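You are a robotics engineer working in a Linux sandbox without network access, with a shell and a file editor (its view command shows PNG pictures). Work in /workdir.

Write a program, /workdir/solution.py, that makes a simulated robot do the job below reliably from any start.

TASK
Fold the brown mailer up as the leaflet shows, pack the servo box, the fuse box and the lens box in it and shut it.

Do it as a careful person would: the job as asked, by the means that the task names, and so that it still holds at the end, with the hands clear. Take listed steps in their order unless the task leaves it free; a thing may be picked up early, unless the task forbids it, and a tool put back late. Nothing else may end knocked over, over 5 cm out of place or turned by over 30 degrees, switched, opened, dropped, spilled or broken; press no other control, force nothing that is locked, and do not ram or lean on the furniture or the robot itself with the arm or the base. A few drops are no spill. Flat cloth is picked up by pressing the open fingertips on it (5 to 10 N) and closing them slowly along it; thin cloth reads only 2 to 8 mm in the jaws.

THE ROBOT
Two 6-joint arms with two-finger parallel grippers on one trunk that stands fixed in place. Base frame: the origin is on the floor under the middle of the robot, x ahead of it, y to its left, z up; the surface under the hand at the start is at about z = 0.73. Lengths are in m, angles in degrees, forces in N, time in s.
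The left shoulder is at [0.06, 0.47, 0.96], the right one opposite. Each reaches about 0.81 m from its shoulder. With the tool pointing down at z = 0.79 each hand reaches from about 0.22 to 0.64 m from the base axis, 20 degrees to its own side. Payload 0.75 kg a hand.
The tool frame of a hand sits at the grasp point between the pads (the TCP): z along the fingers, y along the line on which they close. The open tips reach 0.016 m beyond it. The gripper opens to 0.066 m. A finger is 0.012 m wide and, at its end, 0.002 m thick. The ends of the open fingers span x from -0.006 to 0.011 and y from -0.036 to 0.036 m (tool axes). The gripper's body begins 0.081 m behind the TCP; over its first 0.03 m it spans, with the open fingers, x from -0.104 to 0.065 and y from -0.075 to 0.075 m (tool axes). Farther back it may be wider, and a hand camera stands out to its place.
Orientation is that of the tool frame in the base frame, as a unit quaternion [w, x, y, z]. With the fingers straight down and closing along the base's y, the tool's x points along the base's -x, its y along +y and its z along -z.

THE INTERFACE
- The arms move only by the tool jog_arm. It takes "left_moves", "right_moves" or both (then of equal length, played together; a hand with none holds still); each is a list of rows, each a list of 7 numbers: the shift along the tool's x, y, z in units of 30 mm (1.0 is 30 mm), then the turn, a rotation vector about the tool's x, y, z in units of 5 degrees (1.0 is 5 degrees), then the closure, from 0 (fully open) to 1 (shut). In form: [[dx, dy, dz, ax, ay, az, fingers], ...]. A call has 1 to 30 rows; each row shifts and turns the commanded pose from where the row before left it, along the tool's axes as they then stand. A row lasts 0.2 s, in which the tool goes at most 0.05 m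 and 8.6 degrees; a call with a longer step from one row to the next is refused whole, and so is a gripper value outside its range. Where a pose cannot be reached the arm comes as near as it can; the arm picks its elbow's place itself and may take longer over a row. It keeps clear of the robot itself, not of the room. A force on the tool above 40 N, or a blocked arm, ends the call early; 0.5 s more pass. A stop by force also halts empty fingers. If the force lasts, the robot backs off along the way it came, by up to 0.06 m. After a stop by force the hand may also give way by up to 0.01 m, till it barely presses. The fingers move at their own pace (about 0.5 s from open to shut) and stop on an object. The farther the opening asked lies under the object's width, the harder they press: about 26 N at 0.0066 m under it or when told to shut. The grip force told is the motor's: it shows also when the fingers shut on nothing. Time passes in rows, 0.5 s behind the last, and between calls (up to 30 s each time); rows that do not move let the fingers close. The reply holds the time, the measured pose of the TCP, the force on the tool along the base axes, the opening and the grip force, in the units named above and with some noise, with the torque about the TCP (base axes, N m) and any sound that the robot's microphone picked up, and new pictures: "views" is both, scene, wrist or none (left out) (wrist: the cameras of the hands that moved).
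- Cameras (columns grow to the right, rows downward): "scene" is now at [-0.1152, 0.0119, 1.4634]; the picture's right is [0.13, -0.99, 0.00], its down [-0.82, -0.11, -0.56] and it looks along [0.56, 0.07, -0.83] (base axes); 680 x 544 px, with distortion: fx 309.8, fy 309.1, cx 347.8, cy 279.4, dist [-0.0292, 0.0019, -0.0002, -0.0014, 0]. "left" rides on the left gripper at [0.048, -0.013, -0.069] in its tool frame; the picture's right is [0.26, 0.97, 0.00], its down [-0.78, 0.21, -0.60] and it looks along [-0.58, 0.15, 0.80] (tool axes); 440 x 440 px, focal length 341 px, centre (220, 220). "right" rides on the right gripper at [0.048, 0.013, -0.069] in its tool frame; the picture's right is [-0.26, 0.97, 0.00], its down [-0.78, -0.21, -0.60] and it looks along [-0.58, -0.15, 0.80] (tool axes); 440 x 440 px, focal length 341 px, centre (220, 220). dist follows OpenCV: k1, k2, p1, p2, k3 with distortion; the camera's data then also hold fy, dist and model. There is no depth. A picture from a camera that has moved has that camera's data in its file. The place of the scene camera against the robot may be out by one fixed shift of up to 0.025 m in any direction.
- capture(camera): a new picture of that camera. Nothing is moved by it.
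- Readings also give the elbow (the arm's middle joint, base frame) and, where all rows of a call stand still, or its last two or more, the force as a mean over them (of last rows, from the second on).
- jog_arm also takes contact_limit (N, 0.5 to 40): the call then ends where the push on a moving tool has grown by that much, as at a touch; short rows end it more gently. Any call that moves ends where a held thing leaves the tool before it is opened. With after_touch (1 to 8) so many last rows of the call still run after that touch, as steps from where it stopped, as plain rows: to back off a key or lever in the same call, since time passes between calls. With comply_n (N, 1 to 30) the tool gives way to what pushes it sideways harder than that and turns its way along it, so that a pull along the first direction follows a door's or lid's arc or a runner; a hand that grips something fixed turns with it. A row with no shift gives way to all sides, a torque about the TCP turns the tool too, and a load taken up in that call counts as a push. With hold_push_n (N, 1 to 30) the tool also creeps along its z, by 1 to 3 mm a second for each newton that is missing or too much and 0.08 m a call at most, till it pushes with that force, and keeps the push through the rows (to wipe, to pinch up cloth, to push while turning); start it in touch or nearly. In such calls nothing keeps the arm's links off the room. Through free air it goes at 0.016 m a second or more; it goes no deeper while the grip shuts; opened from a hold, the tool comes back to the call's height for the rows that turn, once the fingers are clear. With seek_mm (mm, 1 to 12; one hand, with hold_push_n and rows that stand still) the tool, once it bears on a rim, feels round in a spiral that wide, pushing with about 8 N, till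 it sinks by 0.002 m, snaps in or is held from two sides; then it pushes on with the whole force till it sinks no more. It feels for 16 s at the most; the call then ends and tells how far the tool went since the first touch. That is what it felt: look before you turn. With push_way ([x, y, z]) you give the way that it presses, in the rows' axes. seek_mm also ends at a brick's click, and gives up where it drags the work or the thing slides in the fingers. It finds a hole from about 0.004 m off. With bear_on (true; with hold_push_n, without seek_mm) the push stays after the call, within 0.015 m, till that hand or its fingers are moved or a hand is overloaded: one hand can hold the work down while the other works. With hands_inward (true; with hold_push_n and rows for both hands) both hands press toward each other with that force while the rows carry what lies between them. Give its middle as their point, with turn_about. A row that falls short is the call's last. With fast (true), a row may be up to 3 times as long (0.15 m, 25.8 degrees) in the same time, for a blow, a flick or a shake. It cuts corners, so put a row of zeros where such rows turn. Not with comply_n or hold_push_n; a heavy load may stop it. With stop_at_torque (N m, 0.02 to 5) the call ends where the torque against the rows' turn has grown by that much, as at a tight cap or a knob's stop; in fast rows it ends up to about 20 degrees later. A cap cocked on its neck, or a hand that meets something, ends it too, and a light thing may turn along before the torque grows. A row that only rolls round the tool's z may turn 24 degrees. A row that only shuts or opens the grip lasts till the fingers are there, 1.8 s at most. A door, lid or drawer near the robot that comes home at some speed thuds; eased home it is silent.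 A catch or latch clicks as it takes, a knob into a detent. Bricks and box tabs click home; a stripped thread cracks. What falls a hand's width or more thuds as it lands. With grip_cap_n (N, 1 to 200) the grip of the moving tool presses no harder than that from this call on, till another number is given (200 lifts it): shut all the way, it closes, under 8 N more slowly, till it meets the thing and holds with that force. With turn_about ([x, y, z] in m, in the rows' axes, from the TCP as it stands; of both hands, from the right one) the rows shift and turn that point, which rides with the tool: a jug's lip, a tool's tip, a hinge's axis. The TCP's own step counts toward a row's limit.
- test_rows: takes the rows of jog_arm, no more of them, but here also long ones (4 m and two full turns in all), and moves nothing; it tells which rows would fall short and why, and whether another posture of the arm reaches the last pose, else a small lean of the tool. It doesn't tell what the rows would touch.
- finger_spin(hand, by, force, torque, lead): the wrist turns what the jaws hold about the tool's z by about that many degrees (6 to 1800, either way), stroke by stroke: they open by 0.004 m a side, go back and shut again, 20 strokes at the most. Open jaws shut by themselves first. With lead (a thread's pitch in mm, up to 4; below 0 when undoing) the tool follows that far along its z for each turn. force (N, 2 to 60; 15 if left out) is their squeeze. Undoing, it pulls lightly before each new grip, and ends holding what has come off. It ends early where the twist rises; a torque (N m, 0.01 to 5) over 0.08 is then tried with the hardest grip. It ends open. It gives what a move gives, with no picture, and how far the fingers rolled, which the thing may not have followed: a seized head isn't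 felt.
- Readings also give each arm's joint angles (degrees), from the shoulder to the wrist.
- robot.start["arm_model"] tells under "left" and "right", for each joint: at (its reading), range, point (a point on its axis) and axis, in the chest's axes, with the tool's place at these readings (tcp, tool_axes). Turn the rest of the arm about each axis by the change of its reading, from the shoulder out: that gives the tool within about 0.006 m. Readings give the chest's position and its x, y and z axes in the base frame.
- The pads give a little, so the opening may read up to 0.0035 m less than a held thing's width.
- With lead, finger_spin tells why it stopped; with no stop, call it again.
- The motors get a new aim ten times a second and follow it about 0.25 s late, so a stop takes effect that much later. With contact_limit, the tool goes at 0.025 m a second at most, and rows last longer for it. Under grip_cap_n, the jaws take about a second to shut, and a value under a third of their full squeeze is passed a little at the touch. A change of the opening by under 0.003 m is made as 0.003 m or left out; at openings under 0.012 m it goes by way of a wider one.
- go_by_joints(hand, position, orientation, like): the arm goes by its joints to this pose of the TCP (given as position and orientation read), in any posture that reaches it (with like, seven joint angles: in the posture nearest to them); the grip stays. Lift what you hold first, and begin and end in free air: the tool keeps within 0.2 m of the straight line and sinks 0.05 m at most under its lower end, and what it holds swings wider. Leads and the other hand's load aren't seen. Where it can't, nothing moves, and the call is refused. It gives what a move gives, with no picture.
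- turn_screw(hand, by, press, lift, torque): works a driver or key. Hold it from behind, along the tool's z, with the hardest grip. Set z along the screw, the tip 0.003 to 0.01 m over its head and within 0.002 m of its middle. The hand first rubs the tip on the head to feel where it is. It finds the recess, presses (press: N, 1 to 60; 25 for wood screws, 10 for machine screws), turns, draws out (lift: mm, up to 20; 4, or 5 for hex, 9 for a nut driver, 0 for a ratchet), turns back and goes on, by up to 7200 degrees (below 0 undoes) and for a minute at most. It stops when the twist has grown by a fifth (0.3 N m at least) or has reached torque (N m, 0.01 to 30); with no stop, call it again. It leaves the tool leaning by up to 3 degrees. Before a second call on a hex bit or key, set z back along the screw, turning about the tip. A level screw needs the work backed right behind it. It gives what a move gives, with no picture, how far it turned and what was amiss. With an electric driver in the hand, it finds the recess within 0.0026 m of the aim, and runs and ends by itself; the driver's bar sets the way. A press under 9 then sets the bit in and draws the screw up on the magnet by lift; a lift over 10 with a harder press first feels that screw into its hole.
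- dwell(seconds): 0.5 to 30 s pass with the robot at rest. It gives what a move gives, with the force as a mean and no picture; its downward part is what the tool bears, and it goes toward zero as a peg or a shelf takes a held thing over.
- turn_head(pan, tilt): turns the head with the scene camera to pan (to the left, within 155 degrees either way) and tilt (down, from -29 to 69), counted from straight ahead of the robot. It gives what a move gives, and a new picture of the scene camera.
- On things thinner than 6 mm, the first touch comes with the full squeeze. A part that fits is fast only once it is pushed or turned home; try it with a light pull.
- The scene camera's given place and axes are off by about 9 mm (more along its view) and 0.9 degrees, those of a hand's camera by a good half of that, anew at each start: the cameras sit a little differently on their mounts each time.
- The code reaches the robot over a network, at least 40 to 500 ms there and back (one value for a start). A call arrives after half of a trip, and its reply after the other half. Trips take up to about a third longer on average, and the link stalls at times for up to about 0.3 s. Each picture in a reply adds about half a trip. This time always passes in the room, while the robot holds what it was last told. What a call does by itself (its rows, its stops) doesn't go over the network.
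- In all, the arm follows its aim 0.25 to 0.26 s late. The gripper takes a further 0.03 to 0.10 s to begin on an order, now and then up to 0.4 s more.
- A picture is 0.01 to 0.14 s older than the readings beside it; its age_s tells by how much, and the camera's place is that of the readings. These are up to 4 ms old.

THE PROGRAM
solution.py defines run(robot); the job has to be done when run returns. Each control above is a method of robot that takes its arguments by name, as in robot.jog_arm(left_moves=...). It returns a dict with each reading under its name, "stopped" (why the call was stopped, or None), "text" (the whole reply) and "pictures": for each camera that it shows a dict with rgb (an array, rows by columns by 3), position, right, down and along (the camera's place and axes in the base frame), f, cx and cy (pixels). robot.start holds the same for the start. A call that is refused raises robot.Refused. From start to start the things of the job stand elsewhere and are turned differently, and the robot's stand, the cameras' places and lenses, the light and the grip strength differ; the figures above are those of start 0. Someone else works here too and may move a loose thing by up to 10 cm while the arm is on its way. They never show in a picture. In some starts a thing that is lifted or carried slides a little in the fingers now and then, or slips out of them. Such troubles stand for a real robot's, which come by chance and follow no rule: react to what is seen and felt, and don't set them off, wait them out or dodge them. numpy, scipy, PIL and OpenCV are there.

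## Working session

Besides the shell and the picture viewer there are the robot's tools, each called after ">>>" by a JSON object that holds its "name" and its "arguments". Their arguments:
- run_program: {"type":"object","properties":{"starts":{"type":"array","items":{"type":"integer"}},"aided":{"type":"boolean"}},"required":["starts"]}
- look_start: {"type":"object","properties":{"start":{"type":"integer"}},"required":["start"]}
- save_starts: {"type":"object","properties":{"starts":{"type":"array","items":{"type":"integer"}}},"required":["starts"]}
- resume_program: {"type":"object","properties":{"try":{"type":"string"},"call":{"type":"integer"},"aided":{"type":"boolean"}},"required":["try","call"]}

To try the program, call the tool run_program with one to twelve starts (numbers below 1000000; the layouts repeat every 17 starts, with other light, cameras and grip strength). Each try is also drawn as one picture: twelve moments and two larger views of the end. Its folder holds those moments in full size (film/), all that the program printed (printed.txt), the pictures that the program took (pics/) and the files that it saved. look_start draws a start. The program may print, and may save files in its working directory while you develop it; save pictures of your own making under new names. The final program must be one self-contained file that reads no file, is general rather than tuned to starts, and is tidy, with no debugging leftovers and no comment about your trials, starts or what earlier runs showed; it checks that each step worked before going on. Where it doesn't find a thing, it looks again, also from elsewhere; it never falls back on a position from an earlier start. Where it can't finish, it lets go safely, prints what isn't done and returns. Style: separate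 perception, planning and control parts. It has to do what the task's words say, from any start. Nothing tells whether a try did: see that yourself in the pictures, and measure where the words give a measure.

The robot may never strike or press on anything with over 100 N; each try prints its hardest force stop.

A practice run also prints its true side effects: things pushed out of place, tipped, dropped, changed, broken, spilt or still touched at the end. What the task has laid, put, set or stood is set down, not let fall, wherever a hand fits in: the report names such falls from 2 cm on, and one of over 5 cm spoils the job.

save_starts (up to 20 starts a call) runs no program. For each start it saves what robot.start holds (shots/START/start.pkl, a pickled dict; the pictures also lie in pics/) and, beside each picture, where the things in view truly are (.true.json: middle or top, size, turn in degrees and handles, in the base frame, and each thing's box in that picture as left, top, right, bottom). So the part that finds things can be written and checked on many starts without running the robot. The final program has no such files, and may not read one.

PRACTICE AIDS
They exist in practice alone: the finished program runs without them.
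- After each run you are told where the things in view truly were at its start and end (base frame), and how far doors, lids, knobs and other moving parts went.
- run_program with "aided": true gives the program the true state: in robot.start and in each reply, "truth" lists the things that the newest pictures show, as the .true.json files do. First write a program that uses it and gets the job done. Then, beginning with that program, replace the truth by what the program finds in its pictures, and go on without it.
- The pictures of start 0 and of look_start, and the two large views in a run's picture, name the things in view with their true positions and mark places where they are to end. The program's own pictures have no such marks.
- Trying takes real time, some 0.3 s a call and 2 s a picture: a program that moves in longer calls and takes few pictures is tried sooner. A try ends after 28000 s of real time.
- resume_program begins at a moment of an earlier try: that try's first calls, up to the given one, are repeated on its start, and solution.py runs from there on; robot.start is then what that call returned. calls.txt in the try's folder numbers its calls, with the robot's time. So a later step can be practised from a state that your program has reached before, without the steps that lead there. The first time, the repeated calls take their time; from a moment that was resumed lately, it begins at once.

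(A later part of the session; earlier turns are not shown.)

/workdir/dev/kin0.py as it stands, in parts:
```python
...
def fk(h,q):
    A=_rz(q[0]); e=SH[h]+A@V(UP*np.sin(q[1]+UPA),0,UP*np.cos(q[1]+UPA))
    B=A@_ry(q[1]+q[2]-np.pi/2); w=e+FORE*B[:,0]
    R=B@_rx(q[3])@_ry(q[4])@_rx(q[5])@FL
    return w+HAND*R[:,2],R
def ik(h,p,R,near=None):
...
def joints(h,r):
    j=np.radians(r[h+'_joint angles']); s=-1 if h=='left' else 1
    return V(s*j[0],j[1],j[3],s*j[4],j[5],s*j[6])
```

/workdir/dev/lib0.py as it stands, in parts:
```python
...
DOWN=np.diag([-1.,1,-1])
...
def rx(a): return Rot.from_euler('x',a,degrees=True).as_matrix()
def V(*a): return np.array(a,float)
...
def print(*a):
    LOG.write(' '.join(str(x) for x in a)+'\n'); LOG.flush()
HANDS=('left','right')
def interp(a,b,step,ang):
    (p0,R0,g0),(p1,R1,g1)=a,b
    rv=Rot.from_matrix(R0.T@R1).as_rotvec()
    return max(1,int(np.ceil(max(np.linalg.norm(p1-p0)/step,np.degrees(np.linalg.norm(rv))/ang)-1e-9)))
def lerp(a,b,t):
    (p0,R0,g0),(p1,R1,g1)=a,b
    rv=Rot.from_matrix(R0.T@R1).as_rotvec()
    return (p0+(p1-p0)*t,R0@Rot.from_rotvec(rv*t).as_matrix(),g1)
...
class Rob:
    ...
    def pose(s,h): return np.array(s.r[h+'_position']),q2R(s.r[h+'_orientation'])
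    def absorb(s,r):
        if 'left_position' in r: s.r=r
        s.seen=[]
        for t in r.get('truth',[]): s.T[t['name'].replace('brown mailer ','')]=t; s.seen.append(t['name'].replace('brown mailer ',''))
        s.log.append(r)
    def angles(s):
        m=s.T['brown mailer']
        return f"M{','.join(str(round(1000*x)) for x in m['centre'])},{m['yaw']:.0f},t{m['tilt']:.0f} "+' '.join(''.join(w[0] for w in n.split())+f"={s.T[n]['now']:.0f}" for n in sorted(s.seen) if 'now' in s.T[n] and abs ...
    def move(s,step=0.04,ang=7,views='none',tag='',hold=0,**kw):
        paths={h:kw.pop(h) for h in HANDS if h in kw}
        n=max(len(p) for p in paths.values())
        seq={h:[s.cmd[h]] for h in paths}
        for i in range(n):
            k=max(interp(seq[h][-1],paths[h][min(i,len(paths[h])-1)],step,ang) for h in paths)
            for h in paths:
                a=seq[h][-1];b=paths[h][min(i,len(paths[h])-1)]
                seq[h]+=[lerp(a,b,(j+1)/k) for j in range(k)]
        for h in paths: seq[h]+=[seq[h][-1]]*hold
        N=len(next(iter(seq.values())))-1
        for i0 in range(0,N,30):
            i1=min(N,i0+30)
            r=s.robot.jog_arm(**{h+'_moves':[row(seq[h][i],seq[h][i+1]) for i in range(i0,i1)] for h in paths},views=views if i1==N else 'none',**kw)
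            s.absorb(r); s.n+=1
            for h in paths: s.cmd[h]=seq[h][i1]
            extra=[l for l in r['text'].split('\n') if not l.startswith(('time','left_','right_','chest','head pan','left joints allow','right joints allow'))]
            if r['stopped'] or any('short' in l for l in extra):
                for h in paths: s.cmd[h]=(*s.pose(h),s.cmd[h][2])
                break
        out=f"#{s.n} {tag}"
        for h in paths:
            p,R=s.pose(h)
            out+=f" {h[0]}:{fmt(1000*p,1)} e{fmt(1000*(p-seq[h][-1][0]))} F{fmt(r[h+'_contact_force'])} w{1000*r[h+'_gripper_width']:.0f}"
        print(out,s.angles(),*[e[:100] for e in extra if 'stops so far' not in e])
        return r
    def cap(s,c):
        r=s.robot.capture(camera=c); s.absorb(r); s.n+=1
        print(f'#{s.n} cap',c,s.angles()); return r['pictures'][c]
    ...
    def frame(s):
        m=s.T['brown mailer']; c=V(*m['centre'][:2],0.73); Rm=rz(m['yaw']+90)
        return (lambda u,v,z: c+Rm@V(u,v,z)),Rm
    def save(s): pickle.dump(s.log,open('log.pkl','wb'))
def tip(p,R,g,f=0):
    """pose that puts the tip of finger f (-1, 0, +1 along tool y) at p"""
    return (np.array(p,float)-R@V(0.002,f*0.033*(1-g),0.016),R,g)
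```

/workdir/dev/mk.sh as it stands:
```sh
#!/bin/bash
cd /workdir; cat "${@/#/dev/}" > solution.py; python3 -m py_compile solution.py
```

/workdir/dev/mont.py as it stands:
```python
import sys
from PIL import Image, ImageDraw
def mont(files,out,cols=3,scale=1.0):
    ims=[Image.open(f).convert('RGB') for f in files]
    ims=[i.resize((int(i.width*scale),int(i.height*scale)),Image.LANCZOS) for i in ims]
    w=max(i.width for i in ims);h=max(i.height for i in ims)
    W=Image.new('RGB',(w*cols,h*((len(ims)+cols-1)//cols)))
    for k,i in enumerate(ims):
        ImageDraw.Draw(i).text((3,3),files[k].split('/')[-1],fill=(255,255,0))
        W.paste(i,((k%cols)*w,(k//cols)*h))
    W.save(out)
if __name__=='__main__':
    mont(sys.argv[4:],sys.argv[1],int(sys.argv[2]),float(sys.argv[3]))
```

View /workdir/pics/a.png

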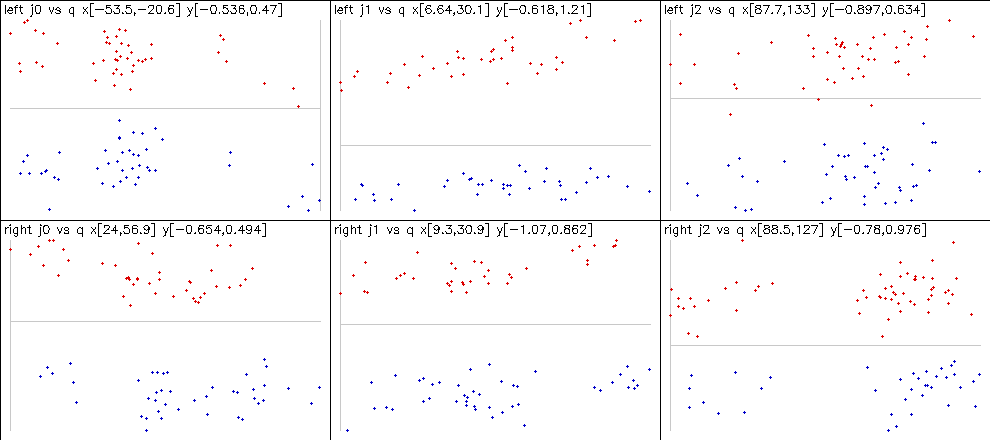

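```bash
cd /workdir && cat > dev/lib1.py <<'EOF'
PLAY=np.radians([0.32,0.62,0.45,0.15,0.14,0.15])
class Rob(Rob):
    """moves in terms of the wanted reading; the joints' play is fed forward"""
    def __init__(s,robot,sync=True):
        super().__init__(robot)
        s.des={};s.q={};s.off={};s.trim={}
        for h in HANDS:
            if sync: s.cmd[h]=(s.cmd[h][0],DOWN,s.cmd[h][2])
            s.des[h]=s.cmd[h]; s.q[h]=ik(h,*s.cmd[h][:2],near=joints(h,s.r)); s.off[h]=np.zeros(6); s.trim[h]=np.zeros(3)
    def go(s,step=0.03,ang=6,settle=0,**kw):
        paths={h:kw.pop(h) for h in HANDS if h in kw}
        n=max(len(p) for p in paths.values())
        seq={h:[s.des[h]] for h in paths}
        for i in range(n):
            k=max(interp(seq[h][-1],paths[h][min(i,len(paths[h])-1)],step,ang) for h in paths)
            for h in paths:
                a=seq[h][-1];b=paths[h][min(i,len(paths[h])-1)]
                seq[h]+=[lerp(a,b,(j+1)/k) for j in range(k)]
        out={}
        for h in paths:
            out[h]=[]
            for p,R,g in seq[h][1:]:
                q=ik(h,p+s.trim[h],R,near=s.q[h])
                if q is None: raise RuntimeError(f'{h} cannot reach {p}')
                s.off[h]=np.clip(s.off[h]+6*(q-s.q[h]),-PLAY,PLAY); s.q[h]=q
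                out[h].append((*fk(h,q+s.off[h]),g))
            s.des[h]=seq[h][-1]
        views=kw.pop('views','none')
        r=s.move(step=0.049,ang=8.5,views='none' if settle else views,**out,**kw)
        for h in paths:
            if s.cmd[h][0] is not out[h][-1][0] and np.linalg.norm(s.cmd[h][0]-out[h][-1][0])>1e-6:
                s.des[h]=s.cmd[h]; s.off[h]=np.zeros(6); s.trim[h]=np.zeros(3); s.q[h]=ik(h,*s.cmd[h][:2],near=joints(h,s.r))
        if settle:
            for h in paths: s.trim[h]=s.trim[h]+s.des[h][0]-s.pose(h)[0]
            return s.go(settle=settle-1,views=views,tag='settle',**{h:[s.des[h]] for h in paths})
        return r
    def shift(s,h,d,g=None,**kw):
        p,R,g0=s.des[h]; return s.go(**{h:[(p+V(*d),R,g0 if g is None else g)]},**kw)
    def touch(s,h,press=0.0):
        for i in range(20):
            z0=s.pose(h)[0][2]; s.shift(h,(0,0,-0.003),tag='touch')
            if s.pose(h)[0][2]-s.des[h][0][2]>0.002 and z0-s.pose(h)[0][2]<0.0008: break
        s.shift(h,(0,0,s.pose(h)[0][2]-s.des[h][0][2]-press),tag='rest')
    def tipnow(s,h,f):
        p,R=s.pose(h); return p+R@V(0.002,f*s.r[h+'_gripper_width']/2,0.016)
EOF
sed -i 's/e{fmt(1000\*(p-seq\[h\]\[-1\]\[0\]))}/e{fmt(1000*(p-(s.des[h][0] if hasattr(s,"des") else seq[h][-1][0])))}/; s/hasattr(s,"des")/hasattr(s,DES)/; s/^HANDS=(/DES="des"\nHANDS=(/' dev/lib0.py
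cat > dev/e1.py <<'EOF'
def run(robot):
    b=Rob(robot)
    W,Rm=b.frame()
    RL=Rm@rx(-30)@DOWN; RR=Rm@rx(8)@DOWN
    b.go(left=[tip(W(0,0.05,0.02),RL,1)],right=[tip(W(0,-0.228,0.02),RR,0,-1)],views='wrist',settle=1)
    b.go(left=[tip(W(0,0.05,0.005),RL,1)],right=[tip(W(0,-0.228,0.003),RR,0,-1)])
    b.touch('left',0.006)
    b.touch('right',0.0)
    for i in range(12):
        b.shift('right',Rm@V(0,0.003,0),tag='fwd')
        if b.des['right'][0][1]-b.pose('right')[0][1]>0.004: break
    t0=b.des['right'][0]+RR@V(0.002,-0.033,0.016)
    for a in range(3,31,3):
        d=0.115*V(0,1-np.cos(np.radians(a)),np.sin(np.radians(a)))
        b.go(right=[tip(t0+Rm@d,Rm@rx(8+1.5*a)@DOWN,0,-1)],tag=f'arc {a}',step=0.003)
    b.cap('right')
    b.shift('right',Rm@V(0,-0.04,0.0),tag='back',views='wrist')
    b.save()
EOF
dev/mk.sh lib0.py kin0.py lib1.py e1.py
cat > dev/last.sh <<'EOF'
#!/bin/bash
cd /workdir; ls -dt runs/* | head -1
EOF
chmod +x dev/last.sh
```

```text
(no output)
```

>>> {"name": "run_program", "arguments": {"starts": [4], "aided": true}}

```text
start 4: the program ran to its end; ended at 24 s after 24 calls; force stops 0; side effects: mailer is still touched; picture: runs/009_start4/film.png
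truly, at the start (base frame, m): brown mailer middle [0.306, 0.06, 0.731], turned -89.0 degrees; servo box middle [0.438, -0.231, 0.739], turned -18.0 degrees; brown mailer inside top [0.31, 0.06, 0.733], turned -89.0 degrees; fuse box middle [0.296, 0.344, 0.739], turned -11.0 degrees; lens box middle [0.403, 0.298, 0.739], turned 87.0 degrees; brown mailer right outer wall middle [0.307, -0.063, 0.731], turned to -0.0 degrees (shut 90.0, open 0.0); brown mailer right wall top middle [0.307, -0.096, 0.731], turned to 0.0 degrees (shut 90.0, open 0.0); brown mailer right back ear middle [0.392, -0.054, 0.731], turned to 0.0 degrees (shut 90.0, open 0.0); brown mailer right inner wall middle [0.308, -0.129, 0.731], turned to 0.0 degrees (shut 90.0, open 0.0); brown mailer left back ear middle [0.39, 0.175, 0.731], turned to 0.0 degrees (shut 90.0, open 0.0); brown mailer right front ear middle [0.222, -0.056, 0.731], turned to -0.0 degrees (shut 90.0, open 0.0); brown mailer left inner wall middle [0.304, 0.248, 0.731], turned to 0.0 degrees (shut 90.0, open 0.0); brown mailer left wall top middle [0.305, 0.215, 0.731], turned to 0.0 degrees (shut 90.0, open 0.0); brown mailer right lid wing middle [0.478, -0.043, 0.731], turned to 0.0 degrees (shut 90.0, open 0.0); brown mailer back wall middle [0.392, 0.06, 0.731], turned to -0.0 degrees (shut 90.0, open 0.0); brown mailer left outer wall middle [0.305, 0.183, 0.731], turned to -0.0 degrees (shut 90.0, open 0.0)
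truly, at the end (base frame, m): brown mailer middle [0.308, 0.056, 0.731], turned -89.0 degrees; servo box middle [0.438, -0.231, 0.739], turned -18.0 degrees; brown mailer inside top [0.312, 0.056, 0.733], turned -89.0 degrees; fuse box middle [0.296, 0.344, 0.739], turned -11.0 degrees; lens box middle [0.403, 0.298, 0.739], turned 87.0 degrees; brown mailer left outer wall middle [0.307, 0.179, 0.731], turned to 0.0 degrees (shut 90.0, open 0.0); brown mailer left back ear middle [0.392, 0.171, 0.732], turned to 0.0 degrees (shut 90.0, open 0.0); brown mailer left wall top middle [0.307, 0.211, 0.732], turned to -0.0 degrees (shut 90.0, open 0.0); brown mailer back wall middle [0.395, 0.057, 0.731], turned to 0.0 degrees (shut 90.0, open 0.0); brown mailer right inner wall middle [0.31, -0.133, 0.732], turned to -0.0 degrees (shut 90.0, open 0.0); brown mailer left front ear middle [0.222, 0.17, 0.732], turned to 0.0 degrees (shut 90.0, open 0.0); brown mailer front wall middle [0.223, 0.055, 0.732], turned to 0.0 degrees (shut 90.0, open 0.0); brown mailer right wall top middle [0.31, -0.1, 0.732], turned to -0.0 degrees (shut 90.0, open 0.0); brown mailer left inner wall middle [0.306, 0.244, 0.732], turned to -0.0 degrees (shut 90.0, open 0.0); brown mailer right outer wall middle [0.31, -0.067, 0.731], turned to 0.0 degrees (shut 90.0, open 0.0); brown mailer right back ear middle [0.394, -0.058, 0.732], turned to 0.0 degrees (shut 90.0, open 0.0)
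truly, parts that move: brown mailer right outer wall turns from 90 (shut) to 0 (open) degrees: -0 at the start, -0 to 0.1 on the way, 0 at the end; brown mailer right wall top turns from 90 (shut) to 0 (open) degrees: 0 at the start, 0 to 0 on the way, -0 at the end; brown mailer right back ear turns from 90 (shut) to 0 (open) degrees: 0 at the start, 0 to 0 on the way, 0 at the end; brown mailer right inner wall turns from 90 (shut) to 0 (open) degrees: 0 at the start, 0 to 0 on the way, -0 at the end; brown mailer left back ear turns from 90 (shut) to 0 (open) degrees: 0 at the start, 0 to 0 on the way, 0 at the end; brown mailer right front ear turns from 90 (shut) to 0 (open) degrees: -0 at the start, -0 to -0 on the way, -0 at the end; brown mailer left inner wall turns from 90 (shut) to 0 (open) degrees: 0 at the start, 0 to 0 on the way, -0 at the end; brown mailer left wall top turns from 90 (shut) to 0 (open) degrees: 0 at the start, 0 to 0 on the way, -0 at the end
```

```bash
cd /workdir; cat $(dev/last.sh)/log.txt | grep -v touch
```

```text
#1  l:303.2,122.9,763.1 e-4,5,-1 F1,-0,2 w0 r:308.7,-141.0,773.0 e-3,-4,3 F-1,2,3 w66 M306,60,731,-89,t0 
#2 settle l:307.5,116.7,763.6 e1,-1,-0 F-4,5,3 w0 r:311.6,-137.4,769.7 e0,0,-1 F-4,-5,2 w66 M306,60,731,-89,t0 
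#3  l:307.5,116.3,749.1 e1,-2,0 F-2,4,4 w0 r:312.4,-135.4,754.3 e1,2,1 F-4,-2,2 w66 M306,60,731,-89,t0 
#6 rest l:309.3,113.6,747.1 e2,-4,6 F-5,8,13 w0 M307,57,731,-89,t0 
#9 rest r:313.7,-135.6,750.2 e2,2,0 F1,2,-3 w66 M308,57,731,-89,t0 
#10 fwd r:313.4,-134.9,750.0 e2,-0,0 F-3,-6,4 w66 M308,57,731,-89,t0 
#11 fwd r:313.6,-134.8,749.8 e2,-3,-0 F-5,-10,7 w66 M308,57,731,-89,t0 
#12 fwd r:314.2,-133.9,749.7 e3,-5,-0 F-5,-11,9 w66 M308,57,731,-89,t0 
#13 arc 3 r:311.1,-129.7,756.3 e-0,0,-2 F4,5,-4 w66 M308,56,731,-89,t0 
#14 arc 6 r:310.9,-130.2,765.2 e-0,1,-1 F3,6,-4 w66 M308,56,731,-89,t0 
#15 arc 9 r:311.6,-131.2,773.1 e0,1,-1 F4,6,-4 w66 M308,56,731,-89,t0 
#16 arc 12 r:311.2,-132.2,781.4 e-0,2,-1 F4,6,-4 w66 M308,56,731,-89,t0 
#17 arc 15 r:311.0,-133.3,789.7 e-0,1,-0 F4,6,-3 w66 M308,56,731,-89,t0 
#18 arc 18 r:311.5,-134.2,796.7 e0,1,-0 F4,4,-4 w66 M308,56,731,-89,t0 
#19 arc 21 r:311.5,-133.5,804.4 e0,3,0 F4,4,-3 w66 M308,56,731,-89,t0 
#20 arc 24 r:312.3,-134.7,810.2 e1,2,-1 F5,4,-4 w66 M308,56,731,-89,t0 
#21 arc 27 r:311.9,-134.6,816.7 e0,2,-0 F0,2,3 w66 M308,56,731,-89,t0 
#22 arc 30 r:311.2,-134.6,822.0 e-0,2,-1 F-0,1,4 w66 M308,56,731,-89,t0 
#23 cap right M308,56,731,-89,t0 
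#24 back r:313.5,-173.4,824.6 e1,3,2 F3,4,-4 w66 M308,56,731,-89,t0 
```

```bash
cd /workdir && cat > dev/e1.py <<'EOF'
def run(robot):
    b=Rob(robot)
    W,Rm=b.frame()
    RL=Rm@rx(-30)@DOWN; RR=Rm@rx(10)@DOWN
    b.go(left=[tip(W(0,0.05,0.02),RL,1)],right=[tip(W(0,-0.226,0.02),RR,0,-1)],settle=1)
    b.go(left=[tip(W(0,0.05,0.005),RL,1)],right=[tip(W(0,-0.226,0.003),RR,0,-1)])
    b.touch('left',0.006)
    b.touch('right',0.0)
    b.cap('right')
    for g in (0.1,0.2,0.3,0.4):
        b.shift('right',(0,0,0),g=g,tag='close',hold=2)
    b.cap('right')
    t0=b.des['right'][0]+RR@V(0.002,-0.033*(1-g),0.016)
    for a in range(3,31,3):
        d=0.11*V(0,1-np.cos(np.radians(a)),np.sin(np.radians(a)))
        b.go(right=[tip(t0+Rm@d,Rm@rx(10+1.2*a)@DOWN,g,-1)],tag=f'arc {a}',step=0.003)
    b.cap('right')
    b.shift('right',Rm@V(0,-0.04,0.0),tag='back',views='wrist')
    b.save()
EOF
dev/mk.sh lib0.py kin0.py lib1.py e1.py
```

```text
(no output)
```

>>> {"name": "run_program", "arguments": {"starts": [4], "aided": true}}

```text
start 4: the program ran to its end; ended at 27 s after 28 calls; force stops 0; side effects: mailer is still touched; picture: runs/010_start4/film.png
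truly, at the start (base frame, m): brown mailer middle [0.306, 0.06, 0.731], turned -89.0 degrees; servo box middle [0.438, -0.231, 0.739], turned -18.0 degrees; brown mailer inside top [0.31, 0.06, 0.733], turned -89.0 degrees; fuse box middle [0.296, 0.344, 0.739], turned -11.0 degrees; lens box middle [0.403, 0.298, 0.739], turned 87.0 degrees; brown mailer right outer wall middle [0.307, -0.063, 0.731], turned to -0.0 degrees (shut 90.0, open 0.0); brown mailer right wall top middle [0.307, -0.096, 0.731], turned to 0.0 degrees (shut 90.0, open 0.0); brown mailer right back ear middle [0.392, -0.054, 0.731], turned to 0.0 degrees (shut 90.0, open 0.0); brown mailer right inner wall middle [0.308, -0.129, 0.731], turned to 0.0 degrees (shut 90.0, open 0.0); brown mailer left back ear middle [0.39, 0.175, 0.731], turned to 0.0 degrees (shut 90.0, open 0.0); brown mailer right front ear middle [0.222, -0.056, 0.731], turned to -0.0 degrees (shut 90.0, open 0.0); brown mailer left inner wall middle [0.304, 0.248, 0.731], turned to 0.0 degrees (shut 90.0, open 0.0); brown mailer left wall top middle [0.305, 0.215, 0.731], turned to 0.0 degrees (shut 90.0, open 0.0); brown mailer right lid wing middle [0.478, -0.043, 0.731], turned to 0.0 degrees (shut 90.0, open 0.0); brown mailer back wall middle [0.392, 0.06, 0.731], turned to -0.0 degrees (shut 90.0, open 0.0); brown mailer left outer wall middle [0.305, 0.183, 0.731], turned to -0.0 degrees (shut 90.0, open 0.0)
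truly, at the end (base frame, m): brown mailer middle [0.308, 0.055, 0.731], turned -89.0 degrees; servo box middle [0.438, -0.231, 0.739], turned -18.0 degrees; brown mailer inside top [0.312, 0.055, 0.733], turned -89.0 degrees; fuse box middle [0.296, 0.344, 0.739], turned -11.0 degrees; lens box middle [0.403, 0.298, 0.739], turned 87.0 degrees; brown mailer left outer wall middle [0.307, 0.178, 0.731], turned to 0.0 degrees (shut 90.0, open 0.0); brown mailer left back ear middle [0.392, 0.171, 0.732], turned to 0.0 degrees (shut 90.0, open 0.0); brown mailer left wall top middle [0.307, 0.211, 0.732], turned to -0.0 degrees (shut 90.0, open 0.0); brown mailer right inner wall middle [0.311, -0.133, 0.732], turned to -0.0 degrees (shut 90.0, open 0.0); brown mailer back wall middle [0.395, 0.056, 0.731], turned to 0.0 degrees (shut 90.0, open 0.0); brown mailer left front ear middle [0.223, 0.169, 0.732], turned to 0.0 degrees (shut 90.0, open 0.0); brown mailer front wall middle [0.223, 0.054, 0.732], turned to 0.0 degrees (shut 90.0, open 0.0); brown mailer right wall top middle [0.31, -0.101, 0.732], turned to -0.0 degrees (shut 90.0, open 0.0); brown mailer left inner wall middle [0.306, 0.243, 0.732], turned to -0.0 degrees (shut 90.0, open 0.0); brown mailer right outer wall middle [0.31, -0.068, 0.732], turned to 0.0 degrees (shut 90.0, open 0.0); brown mailer right back ear middle [0.394, -0.059, 0.732], turned to 0.0 degrees (shut 90.0, open 0.0)
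truly, parts that move: brown mailer right outer wall turns from 90 (shut) to 0 (open) degrees: -0 at the start, -0 to 0.1 on the way, 0 at the end; brown mailer right wall top turns from 90 (shut) to 0 (open) degrees: 0 at the start, 0 to 0 on the way, -0 at the end; brown mailer right back ear turns from 90 (shut) to 0 (open) degrees: 0 at the start, 0 to 0 on the way, 0 at the end; brown mailer right inner wall turns from 90 (shut) to 0 (open) degrees: 0 at the start, 0 to 0 on the way, -0 at the end; brown mailer left back ear turns from 90 (shut) to 0 (open) degrees: 0 at the start, 0 to 0 on the way, 0 at the end; brown mailer right front ear turns from 90 (shut) to 0 (open) degrees: -0 at the start, -0 to -0 on the way, -0 at the end; brown mailer left inner wall turns from 90 (shut) to 0 (open) degrees: 0 at the start, 0 to 0 on the way, -0 at the end; brown mailer left wall top turns from 90 (shut) to 0 (open) degrees: 0 at the start, 0 to 0 on the way, -0 at the end
```

```bash
cd /workdir; cat $(dev/last.sh)/log.txt | grep -v touch;  python3 dev/mont.py pics/a.png 4 0.7 $(ls $(dev/last.sh)/pics/*right.png | tail -4)
```

```text
#1  l:303.6,122.2,763.4 e-3,4,-0 F1,-1,2 w0 r:308.5,-140.0,773.1 e-3,-4,2 F-1,2,3 w66 M306,60,731,-89,t0 
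#2 settle l:307.4,117.1,763.6 e0,-1,-0 F-3,4,4 w0 r:312.5,-135.0,771.4 e1,1,-0 F-3,-4,2 w66 M306,60,731,-89,t0 
#3  l:307.8,117.5,749.0 e1,-1,0 F-3,3,3 w0 r:313.9,-133.2,756.6 e2,3,2 F-2,-2,2 w66 M306,60,731,-89,t0 
#6 rest l:309.6,114.6,747.3 e3,-3,6 F-4,7,13 w0 M308,57,731,-89,t0 
#10 rest r:313.5,-134.5,751.0 e2,2,-0 F2,2,-5 w66 M308,56,731,-89,t0 
#11 cap right M308,56,731,-89,t0 
#12 close r:313.1,-134.9,751.2 e2,1,0 F2,2,-4 w59 M308,56,731,-89,t0 
#13 close r:313.9,-134.4,752.7 e2,2,2 F1,3,-4 w53 M308,56,731,-89,t0 
#14 close r:313.9,-134.3,752.9 e2,2,2 F2,3,-3 w46 M308,56,731,-89,t0 
#15 close r:313.9,-134.3,753.0 e2,2,2 F1,3,-4 w40 M308,56,731,-89,t0 
#16 cap right M308,56,731,-89,t0 
#17 arc 3 r:312.3,-135.8,757.5 e1,2,-0 F4,6,-4 w40 M308,56,731,-89,t0 
#18 arc 6 r:311.6,-136.6,764.4 e0,2,-0 F4,6,-5 w40 M308,56,731,-89,t0 
#19 arc 9 r:311.9,-137.2,771.2 e0,2,-0 F3,5,-4 w40 M308,56,731,-89,t0 
#20 arc 12 r:311.8,-137.8,777.4 e0,1,-0 F4,4,-4 w40 M308,56,731,-89,t0 
#21 arc 15 r:310.7,-137.4,784.8 e-1,2,1 F4,4,-3 w40 M308,56,731,-89,t0 
#22 arc 18 r:311.0,-136.9,790.3 e-0,2,0 F5,4,-4 w40 M308,56,731,-89,t0 
#23 arc 21 r:312.3,-136.7,795.8 e1,2,-0 F4,5,-4 w40 M308,55,731,-89,t0 
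#24 arc 24 r:311.7,-135.8,802.2 e0,2,1 F3,5,-3 w40 M308,55,731,-89,t0 
#25 arc 27 r:312.7,-134.2,808.3 e1,3,1 F3,3,-3 w40 M308,55,731,-89,t0 
#26 arc 30 r:312.7,-133.9,814.2 e1,2,2 F1,2,2 w40 M308,55,731,-89,t0 
#27 cap right M308,55,731,-89,t0 
#28 back r:313.1,-173.1,814.9 e1,3,3 F4,4,-4 w40 M308,55,731,-89,t0 
```

View /workdir/pics/a.png

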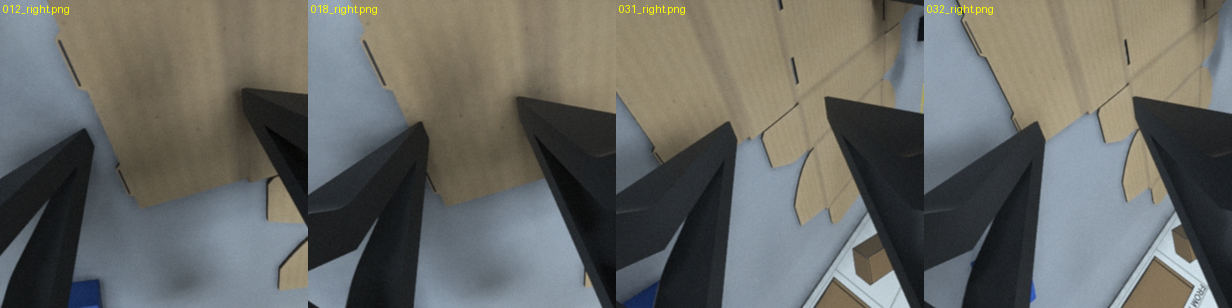

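```bash
cd /workdir && cat > dev/e1.py <<'EOF'
def land(b,h,press):
    for i in range(30):
        b.shift(h,(0,0,-0.002),tag='touch')
        if b.pose(h)[0][2]-b.des[h][0][2]>press: break
def run(robot):
    b=Rob(robot)
    W,Rm=b.frame()
    RL=Rm@rx(-30)@DOWN; RR=Rm@rx(8)@DOWN
    b.go(left=[tip(W(0,0.05,0.02),RL,1)],right=[tip(W(0,-0.228,0.02),RR,0,-1)],settle=1)
    b.go(left=[tip(W(0,0.05,0.005),RL,1)],right=[tip(W(0,-0.228,0.003),RR,0,-1)])
    land(b,'left',0.006)
    land(b,'right',0.003)
    for g in (0.1,0.2,0.3,0.4,0.5):
        b.shift('right',(0,0,0),g=g,tag='close',hold=2)
    b.cap('right')
    t0=b.des['right'][0]+RR@V(0.002,-0.033*(1-g),0.016)
    for a in range(3,31,3):
        d=0.11*V(0,1-np.cos(np.radians(a)),np.sin(np.radians(a)))
        b.go(right=[tip(t0+Rm@d,Rm@rx(8+1.2*a)@DOWN,g,-1)],tag=f'arc {a}',step=0.003)
    b.cap('right')
    b.shift('right',Rm@V(0,-0.04,0.0),tag='back',views='wrist')
    b.save()
EOF
dev/mk.sh lib0.py kin0.py lib1.py e1.py
```

```text
(no output)
```

>>> {"name": "run_program", "arguments": {"starts": [4], "aided": true}}

```text
start 4: the program ran to its end; ended at 30 s after 29 calls; force stops 0; side effects: mailer is still touched; picture: runs/011_start4/film.png
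truly, at the start (base frame, m): brown mailer middle [0.306, 0.06, 0.731], turned -89.0 degrees; servo box middle [0.438, -0.231, 0.739], turned -18.0 degrees; brown mailer inside top [0.31, 0.06, 0.733], turned -89.0 degrees; fuse box middle [0.296, 0.344, 0.739], turned -11.0 degrees; lens box middle [0.403, 0.298, 0.739], turned 87.0 degrees; brown mailer right outer wall middle [0.307, -0.063, 0.731], turned to -0.0 degrees (shut 90.0, open 0.0); brown mailer right wall top middle [0.307, -0.096, 0.731], turned to 0.0 degrees (shut 90.0, open 0.0); brown mailer right back ear middle [0.392, -0.054, 0.731], turned to 0.0 degrees (shut 90.0, open 0.0); brown mailer right inner wall middle [0.308, -0.129, 0.731], turned to 0.0 degrees (shut 90.0, open 0.0); brown mailer left back ear middle [0.39, 0.175, 0.731], turned to 0.0 degrees (shut 90.0, open 0.0); brown mailer right front ear middle [0.222, -0.056, 0.731], turned to -0.0 degrees (shut 90.0, open 0.0); brown mailer left inner wall middle [0.304, 0.248, 0.731], turned to 0.0 degrees (shut 90.0, open 0.0); brown mailer left wall top middle [0.305, 0.215, 0.731], turned to 0.0 degrees (shut 90.0, open 0.0); brown mailer right lid wing middle [0.478, -0.043, 0.731], turned to 0.0 degrees (shut 90.0, open 0.0); brown mailer back wall middle [0.392, 0.06, 0.731], turned to -0.0 degrees (shut 90.0, open 0.0); brown mailer left outer wall middle [0.305, 0.183, 0.731], turned to -0.0 degrees (shut 90.0, open 0.0)
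truly, at the end (base frame, m): brown mailer middle [0.31, 0.056, 0.731], turned -89.0 degrees; servo box middle [0.438, -0.231, 0.739], turned -18.0 degrees; brown mailer inside top [0.314, 0.056, 0.733], turned -89.0 degrees; fuse box middle [0.296, 0.344, 0.739], turned -11.0 degrees; lens box middle [0.403, 0.298, 0.739], turned 87.0 degrees; brown mailer left outer wall middle [0.307, 0.178, 0.731], turned to 0.0 degrees (shut 90.0, open 0.0); brown mailer right inner wall middle [0.314, -0.133, 0.733], turned to -1.2 degrees (shut 90.0, open 0.0); brown mailer left back ear middle [0.392, 0.172, 0.732], turned to 0.0 degrees (shut 90.0, open 0.0); brown mailer left wall top middle [0.306, 0.211, 0.732], turned to -0.0 degrees (shut 90.0, open 0.0); brown mailer back wall middle [0.396, 0.058, 0.731], turned to 0.0 degrees (shut 90.0, open 0.0); brown mailer left front ear middle [0.223, 0.168, 0.732], turned to 0.0 degrees (shut 90.0, open 0.0); brown mailer right wall top middle [0.314, -0.1, 0.732], turned to 3.8 degrees (shut 90.0, open 0.0); brown mailer front wall middle [0.224, 0.054, 0.732], turned to 0.1 degrees (shut 90.0, open 0.0); brown mailer left inner wall middle [0.306, 0.244, 0.732], turned to -0.0 degrees (shut 90.0, open 0.0); brown mailer right outer wall middle [0.313, -0.067, 0.731], turned to -0.0 degrees (shut 90.0, open 0.0); brown mailer right back ear middle [0.397, -0.057, 0.732], turned to 0.0 degrees (shut 90.0, open 0.0)
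truly, parts that move: brown mailer right outer wall turns from 90 (shut) to 0 (open) degrees: -0 at the start, -0 to 8.6 on the way, -0 at the end; brown mailer right wall top turns from 90 (shut) to 0 (open) degrees: 0 at the start, 0 to 21.5 on the way, 3.8 at the end; brown mailer right back ear turns from 90 (shut) to 0 (open) degrees: 0 at the start, 0 to 0 on the way, 0 at the end; brown mailer right inner wall turns from 90 (shut) to 0 (open) degrees: 0 at the start, -1.2 to 14.8 on the way, -1.2 at the end; brown mailer left back ear turns from 90 (shut) to 0 (open) degrees: 0 at the start, 0 to 0 on the way, 0 at the end; brown mailer right front ear turns from 90 (shut) to 0 (open) degrees: -0 at the start, -0 to -0 on the way, -0 at the end; brown mailer left inner wall turns from 90 (shut) to 0 (open) degrees: 0 at the start, 0 to 0 on the way, -0 at the end; brown mailer left wall top turns from 90 (shut) to 0 (open) degrees: 0 at the start, 0 to 0 on the way, -0 at the end
```

```bash
cd /workdir; cat $(dev/last.sh)/log.txt | tail -21;  python3 dev/mont.py pics/a.png 4 0.7 $(ls $(dev/last.sh)/pics/*right.png | tail -3)
```

```text
#9 touch r:312.4,-136.2,749.8 e1,1,0 F-4,-4,5 w66 M308,56,731,-89,t0 
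#10 touch r:312.4,-136.1,749.8 e1,1,2 F-5,-6,10 w66 M308,56,731,-89,t0 
#11 touch r:312.5,-136.1,749.7 e1,1,4 F-6,-7,12 w66 M308,56,731,-89,t0 
#12 close r:313.0,-137.3,749.2 e2,0,4 F-2,-4,17 w60 M308,56,731,-89,t0 
#13 close r:313.4,-138.8,748.8 e2,-1,3 F-5,-7,17 w54 M308,56,731,-89,t0 
#14 close r:313.7,-139.7,748.4 e2,-2,3 F-4,-7,14 w47 M309,55,731,-89,t0 
#15 close r:314.1,-140.2,748.0 e3,-3,3 F-3,-7,12 w41 M309,55,731,-89,t0 
#16 close r:314.4,-142.4,747.5 e3,-5,2 F-5,-10,14 w34 M309,56,731,-89,t0 
#17 cap right M309,56,731,-89,t0 
#18 arc 3 r:313.5,-144.1,749.4 e2,-6,-3 F5,2,-4 w33 M309,56,731,-89,t0 row=1
#19 arc 6 r:313.2,-145.0,755.1 e2,-6,-3 F4,3,-5 w33 M309,55,731,-89,t0 riw=1 row=2 rwt=1
#20 arc 9 r:312.4,-145.6,761.7 e1,-6,-3 F3,1,-4 w34 M309,55,731,-89,t0 riw=2 row=3 rwt=3
#21 arc 12 r:312.2,-146.0,767.6 e1,-6,-4 F4,0,-4 w34 M309,55,731,-89,t0 riw=4 row=4 rwt=5
#22 arc 15 r:312.3,-145.7,774.0 e1,-6,-3 F2,0,-3 w34 M309,55,731,-89,t0 riw=7 row=4 rwt=7
#23 arc 18 r:312.2,-144.7,780.9 e1,-5,-2 F3,-0,-2 w34 M309,56,731,-89,t0 riw=10 row=4 rwt=11
#24 arc 21 r:312.5,-142.8,787.5 e1,-4,-2 F3,-1,-3 w34 M310,56,731,-89,t0 riw=14 row=4 rwt=14
#25 arc 24 r:312.7,-141.3,793.4 e1,-3,-1 F2,-0,-3 w33 M310,56,731,-89,t0 riw=15 row=6 rwt=16
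#26 arc 27 r:312.1,-139.9,798.8 e1,-2,-1 F2,-1,-2 w33 M310,56,731,-89,t0 riw=15 row=7 rwt=18
#27 arc 30 r:311.8,-137.7,804.2 e0,-2,-1 F2,-1,0 w33 M310,56,731,-89,t0 riw=15 row=9 rwt=22
#28 cap right M310,56,731,-89,t0 riw=15 row=9 rwt=22
#29 back r:312.2,-172.9,807.0 e0,3,2 F3,3,-4 w33 M310,56,731,-89,t0 riw=-1 rwt=4
```

```bash
cd /workdir && python3 - <<'EOF'
s=open('dev/e1.py').read()
s=s[:s.index("    b.cap('right')\n    b.shift('right',Rm@V(0,-0.04")]
s+='''    p,R,g=b.des['right']
    b.go(right=[(p+R@V(0,-0.002,0.028),R,g)],step=0.005,tag='insert')
    b.shift('right',(0,0,0),g=1,tag='pinch',views='wrist')
    W,Rm=b.frame()
    def grip(a1,a2,a3,d):
        v,z,t=0.093,0.0015,0
        for a,l in ((a1,0.0593),(a2,0.0066),(a3,d)):
            t+=a; v+=l*np.cos(np.radians(t)); z+=l*np.sin(np.radians(t))
        return tip(W(0,-v,z),Rm@rx(90-t)@DOWN,1)
    for a in (30,45,60,75): b.go(right=[grip(a,10,5,0.032)],step=0.006,tag=f'row {a}')
    b.shift('right',(0,0,0),g=0,tag='open')
    b.shift('right',(0,0,0.04),tag='up')
    b.shift('right',(0,-0.12,0.0),g=1,tag='out',views='scene')
    R=Rm@rx(50)@DOWN
    b.go(right=[tip(W(0,-0.17,0.035),R,1)])
    for v,z,w in ((-0.097,0.04,0),(-0.097,0.04,10),(-0.097,0.04,0),(-0.075,0.037,0),(-0.06,0.025,0)):
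        b.go(right=[tip(W(0,v,z),R,1)],step=0.006,tag=f'push {v}')
        if w: b.absorb(robot.dwell(seconds=w)); print('dwell',b.angles())
        b.go(right=[tip(W(0,-0.14,0.035),R,1)],step=0.01,tag='back')
        b.absorb(robot.dwell(seconds=5)); print('dwell',b.angles())
    b.absorb(robot.dwell(seconds=30)); print('dwell',b.angles())
    b.cap('scene')
    b.save()
'''
open('dev/e1.py','w').write(s)
EOF
dev/mk.sh lib0.py kin0.py lib1.py e1.py
```

```text
(no output)
```

>>> {"name": "run_program", "arguments": {"starts": [4], "aided": true}}

```text
start 4: the program ran to its end; ended at 135 s after 55 calls; force stops 0; side effects: mailer is still touched; picture: runs/012_start4/film.png
truly, at the start (base frame, m): brown mailer middle [0.306, 0.06, 0.731], turned -89.0 degrees; servo box middle [0.438, -0.231, 0.739], turned -18.0 degrees; brown mailer inside top [0.31, 0.06, 0.733], turned -89.0 degrees; fuse box middle [0.296, 0.344, 0.739], turned -11.0 degrees; lens box middle [0.403, 0.298, 0.739], turned 87.0 degrees; brown mailer right outer wall middle [0.307, -0.063, 0.731], turned to -0.0 degrees (shut 90.0, open 0.0); brown mailer right wall top middle [0.307, -0.096, 0.731], turned to 0.0 degrees (shut 90.0, open 0.0); brown mailer right back ear middle [0.392, -0.054, 0.731], turned to 0.0 degrees (shut 90.0, open 0.0); brown mailer right inner wall middle [0.308, -0.129, 0.731], turned to 0.0 degrees (shut 90.0, open 0.0); brown mailer left back ear middle [0.39, 0.175, 0.731], turned to 0.0 degrees (shut 90.0, open 0.0); brown mailer right front ear middle [0.222, -0.056, 0.731], turned to -0.0 degrees (shut 90.0, open 0.0); brown mailer left inner wall middle [0.304, 0.248, 0.731], turned to 0.0 degrees (shut 90.0, open 0.0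); brown mailer left wall top middle [0.305, 0.215, 0.731], turned to 0.0 degrees (shut 90.0, open 0.0); brown mailer right lid wing middle [0.478, -0.043, 0.731], turned to 0.0 degrees (shut 90.0, open 0.0); brown mailer back wall middle [0.392, 0.06, 0.731], turned to -0.0 degrees (shut 90.0, open 0.0); brown mailer left outer wall middle [0.305, 0.183, 0.731], turned to -0.0 degrees (shut 90.0, open 0.0)
truly, at the end (base frame, m): brown mailer middle [0.317, 0.072, 0.731], turned -86.0 degrees; servo box middle [0.438, -0.231, 0.739], turned -18.0 degrees; brown mailer inside top [0.321, 0.073, 0.733], turned -86.0 degrees; fuse box middle [0.296, 0.344, 0.739], turned -11.0 degrees; lens box middle [0.403, 0.298, 0.739], turned 87.0 degrees; brown mailer right wall top middle [0.327, -0.083, 0.733], turned to 11.8 degrees (shut 90.0, open 0.0); brown mailer right inner wall middle [0.329, -0.114, 0.74], turned to 2.2 degrees (shut 90.0, open 0.0); brown mailer right outer wall middle [0.325, -0.05, 0.732], turned to 0.3 degrees (shut 90.0, open 0.0); brown mailer left outer wall middle [0.31, 0.195, 0.732], turned to 0.3 degrees (shut 90.0, open 0.0); brown mailer back wall middle [0.403, 0.078, 0.732], turned to 0.1 degrees (shut 90.0, open 0.0); brown mailer right back ear middle [0.409, -0.037, 0.732], turned to 0.2 degrees (shut 90.0, open 0.0); brown mailer front wall middle [0.232, 0.067, 0.732], turned to 0.2 degrees (shut 90.0, open 0.0); brown mailer left back ear middle [0.395, 0.192, 0.732], turned to 0.3 degrees (shut 90.0, open 0.0); brown mailer left wall top middle [0.308, 0.228, 0.732], turned to -0.1 degrees (shut 90.0, open 0.0); brown mailer right front ear middle [0.24, -0.048, 0.732], turned to -0.0 degrees (shut 90.0, open 0.0); brown mailer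 left front ear middle [0.226, 0.182, 0.732], turned to 0.2 degrees (shut 90.0, open 0.0)
truly, parts that move: brown mailer right outer wall turns from 90 (shut) to 0 (open) degrees: -0 at the start, -0 to 9.6 on the way, 0.3 at the end; brown mailer right wall top turns from 90 (shut) to 0 (open) degrees: 0 at the start, 0 to 20.6 on the way, 11.8 at the end; brown mailer right back ear turns from 90 (shut) to 0 (open) degrees: 0 at the start, 0 to 0.2 on the way, 0.2 at the end; brown mailer right inner wall turns from 90 (shut) to 0 (open) degrees: 0 at the start, 0 to 14.7 on the way, 2.2 at the end; brown mailer left back ear turns from 90 (shut) to 0 (open) degrees: 0 at the start, 0 to 0.3 on the way, 0.3 at the end; brown mailer right front ear turns from 90 (shut) to 0 (open) degrees: -0 at the start, -0 to -0 on the way, -0 at the end; brown mailer left inner wall turns from 90 (shut) to 0 (open) degrees: 0 at the start, 0 to 0 on the way, -0 at the end; brown mailer left wall top turns from 90 (shut) to 0 (open) degrees: 0 at the start, -0.1 to 0 on the way, -0.1 at the end
```

```bash
cd /workdir; cat $(dev/last.sh)/log.txt | tail -n +27
```

```text
#27 arc 30 r:311.9,-137.8,804.8 e0,-2,-0 F2,-0,0 w33 M310,56,731,-89,t0 riw=14 row=10 rwt=21
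#28 insert r:324.5,-135.0,780.2 e13,-17,-4 F-4,-19,11 w34 M316,68,731,-87,t0 riw=10 rwt=18
#29 pinch r:309.8,-114.7,783.4 e-1,3,-0 F-3,-3,3 w0 M317,75,731,-86,t0 riw=2 rwt=12
#30 row 30 r:331.7,-105.6,798.3 e-0,2,-1 F-4,-3,2 w0 M317,75,731,-86,t0 riw=2 rwt=12
#31 row 45 r:330.0,-85.7,818.6 e-0,1,-2 F-1,-0,-4 w0 M317,75,731,-86,t0 riw=2 rwt=12
#32 row 60 r:327.9,-60.8,832.8 e-1,1,-3 F-4,-7,1 w0 M317,75,731,-86,t0 riw=2 rwt=12
#33 row 75 r:326.2,-32.7,840.7 e-0,1,-3 F-4,-8,1 w0 M317,75,731,-86,t0 riw=2 rwt=12
#34 open r:327.2,-32.6,840.7 e1,1,-3 F-3,-5,1 w66 M318,75,731,-86,t0 riw=2 rwt=12
#35 up r:327.4,-31.7,876.2 e1,2,-7 F1,0,-3 w66 M318,74,731,-86,t0 riw=2 rwt=12
#36 out r:329.1,-152.0,881.4 e3,2,-2 F4,6,-2 w0 M318,74,731,-86,t0 riw=2 rwt=12
#37  r:329.9,-105.9,773.8 e-2,1,-1 F1,1,3 w0 M318,74,731,-86,t0 riw=2 rwt=12
#38 push -0.097 r:327.2,-32.5,777.8 e1,1,-2 F-4,-6,3 w0 M318,74,731,-86,t0 riw=2 rwt=12
#39 back r:328.2,-74.8,772.3 e-1,2,-3 F4,5,-4 w0 M318,74,731,-86,t0 riw=2 rwt=12
dwell M318,74,731,-86,t0 riw=2 rwt=12
#40 push -0.097 r:327.4,-33.0,777.5 e1,1,-3 F-4,-5,3 w0 M318,74,731,-86,t0 riw=2 rwt=12
dwell M318,74,731,-86,t0 riw=2 rwt=12
#41 back r:329.0,-75.1,772.4 e-1,2,-3 F4,5,-5 w0 M318,74,731,-86,t0 riw=2 rwt=12
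dwell M318,73,731,-86,t0 riw=2 rwt=12
#42 push -0.097 r:327.8,-33.6,776.8 e1,0,-3 F-4,-5,3 w0 M318,73,731,-86,t0 riw=2 rwt=12
#43 back r:328.7,-74.7,771.4 e-1,2,-4 F4,4,-4 w0 M318,73,731,-86,t0 riw=2 rwt=12
dwell M318,73,731,-86,t0 riw=2 rwt=12
#44 push -0.075 r:325.9,-11.3,772.6 e1,1,-5 F-3,-5,3 w0 M318,73,731,-86,t0 riw=2 rwt=12
#45 back r:329.6,-75.1,771.9 e-0,2,-3 F3,4,-5 w0 M318,73,731,-86,t0 riw=2 rwt=12
dwell M318,73,731,-86,t0 riw=2 rwt=12
#46 push -0.06 r:325.2,2.7,761.1 e1,-0,-4 F-4,-5,4 w0 M318,73,731,-86,t0 riw=2 rwt=12
#47 back r:330.0,-76.1,770.5 e0,1,-5 F4,4,-6 w0 M318,73,731,-86,t0 riw=2 rwt=12
dwell M318,73,731,-86,t0 riw=2 rwt=12
dwell M317,72,731,-86,t0 riw=2 rwt=12
#48 cap scene M317,72,731,-86,t0 riw=2 rwt=12
```

```bash
cd /workdir && python3 - <<'EOF'
s=open('dev/e1.py').read()
i=s.index("    p,R,g=b.des['right']"); j=s.index("    R=Rm@rx(50)@DOWN")
s=s[:i]+'''    for v,z in ((-0.182,0.066),(-0.168,0.078),(-0.152,0.087),(-0.135,0.093)):
        b.go(right=[tip(W(0,v-0.004,z),Rm@rx(45)@DOWN,g,-1)],tag=f'carry {v}',step=0.003)
    b.cap('right')
    for v,z in ((-0.15,0.091),(-0.17,0.087),(-0.19,0.08),(-0.23,0.08)):
        b.go(right=[tip(W(0,v-0.004,z),Rm@rx(45)@DOWN,g,-1)],tag=f'release {v}',step=0.003)
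    b.go(right=[tip(W(0,-0.23,0.02),Rm@rx(50)@DOWN,1)],views='wrist')
    W,Rm=b.frame()
'''+s[j:].replace("W(0,-0.17,0.035),R,1)])","W(0,-0.17,0.02),R,1)],step=0.008)")
open('dev/e1.py','w').write(s)
EOF
dev/mk.sh lib0.py kin0.py lib1.py e1.py
```

```text
(no output)
```

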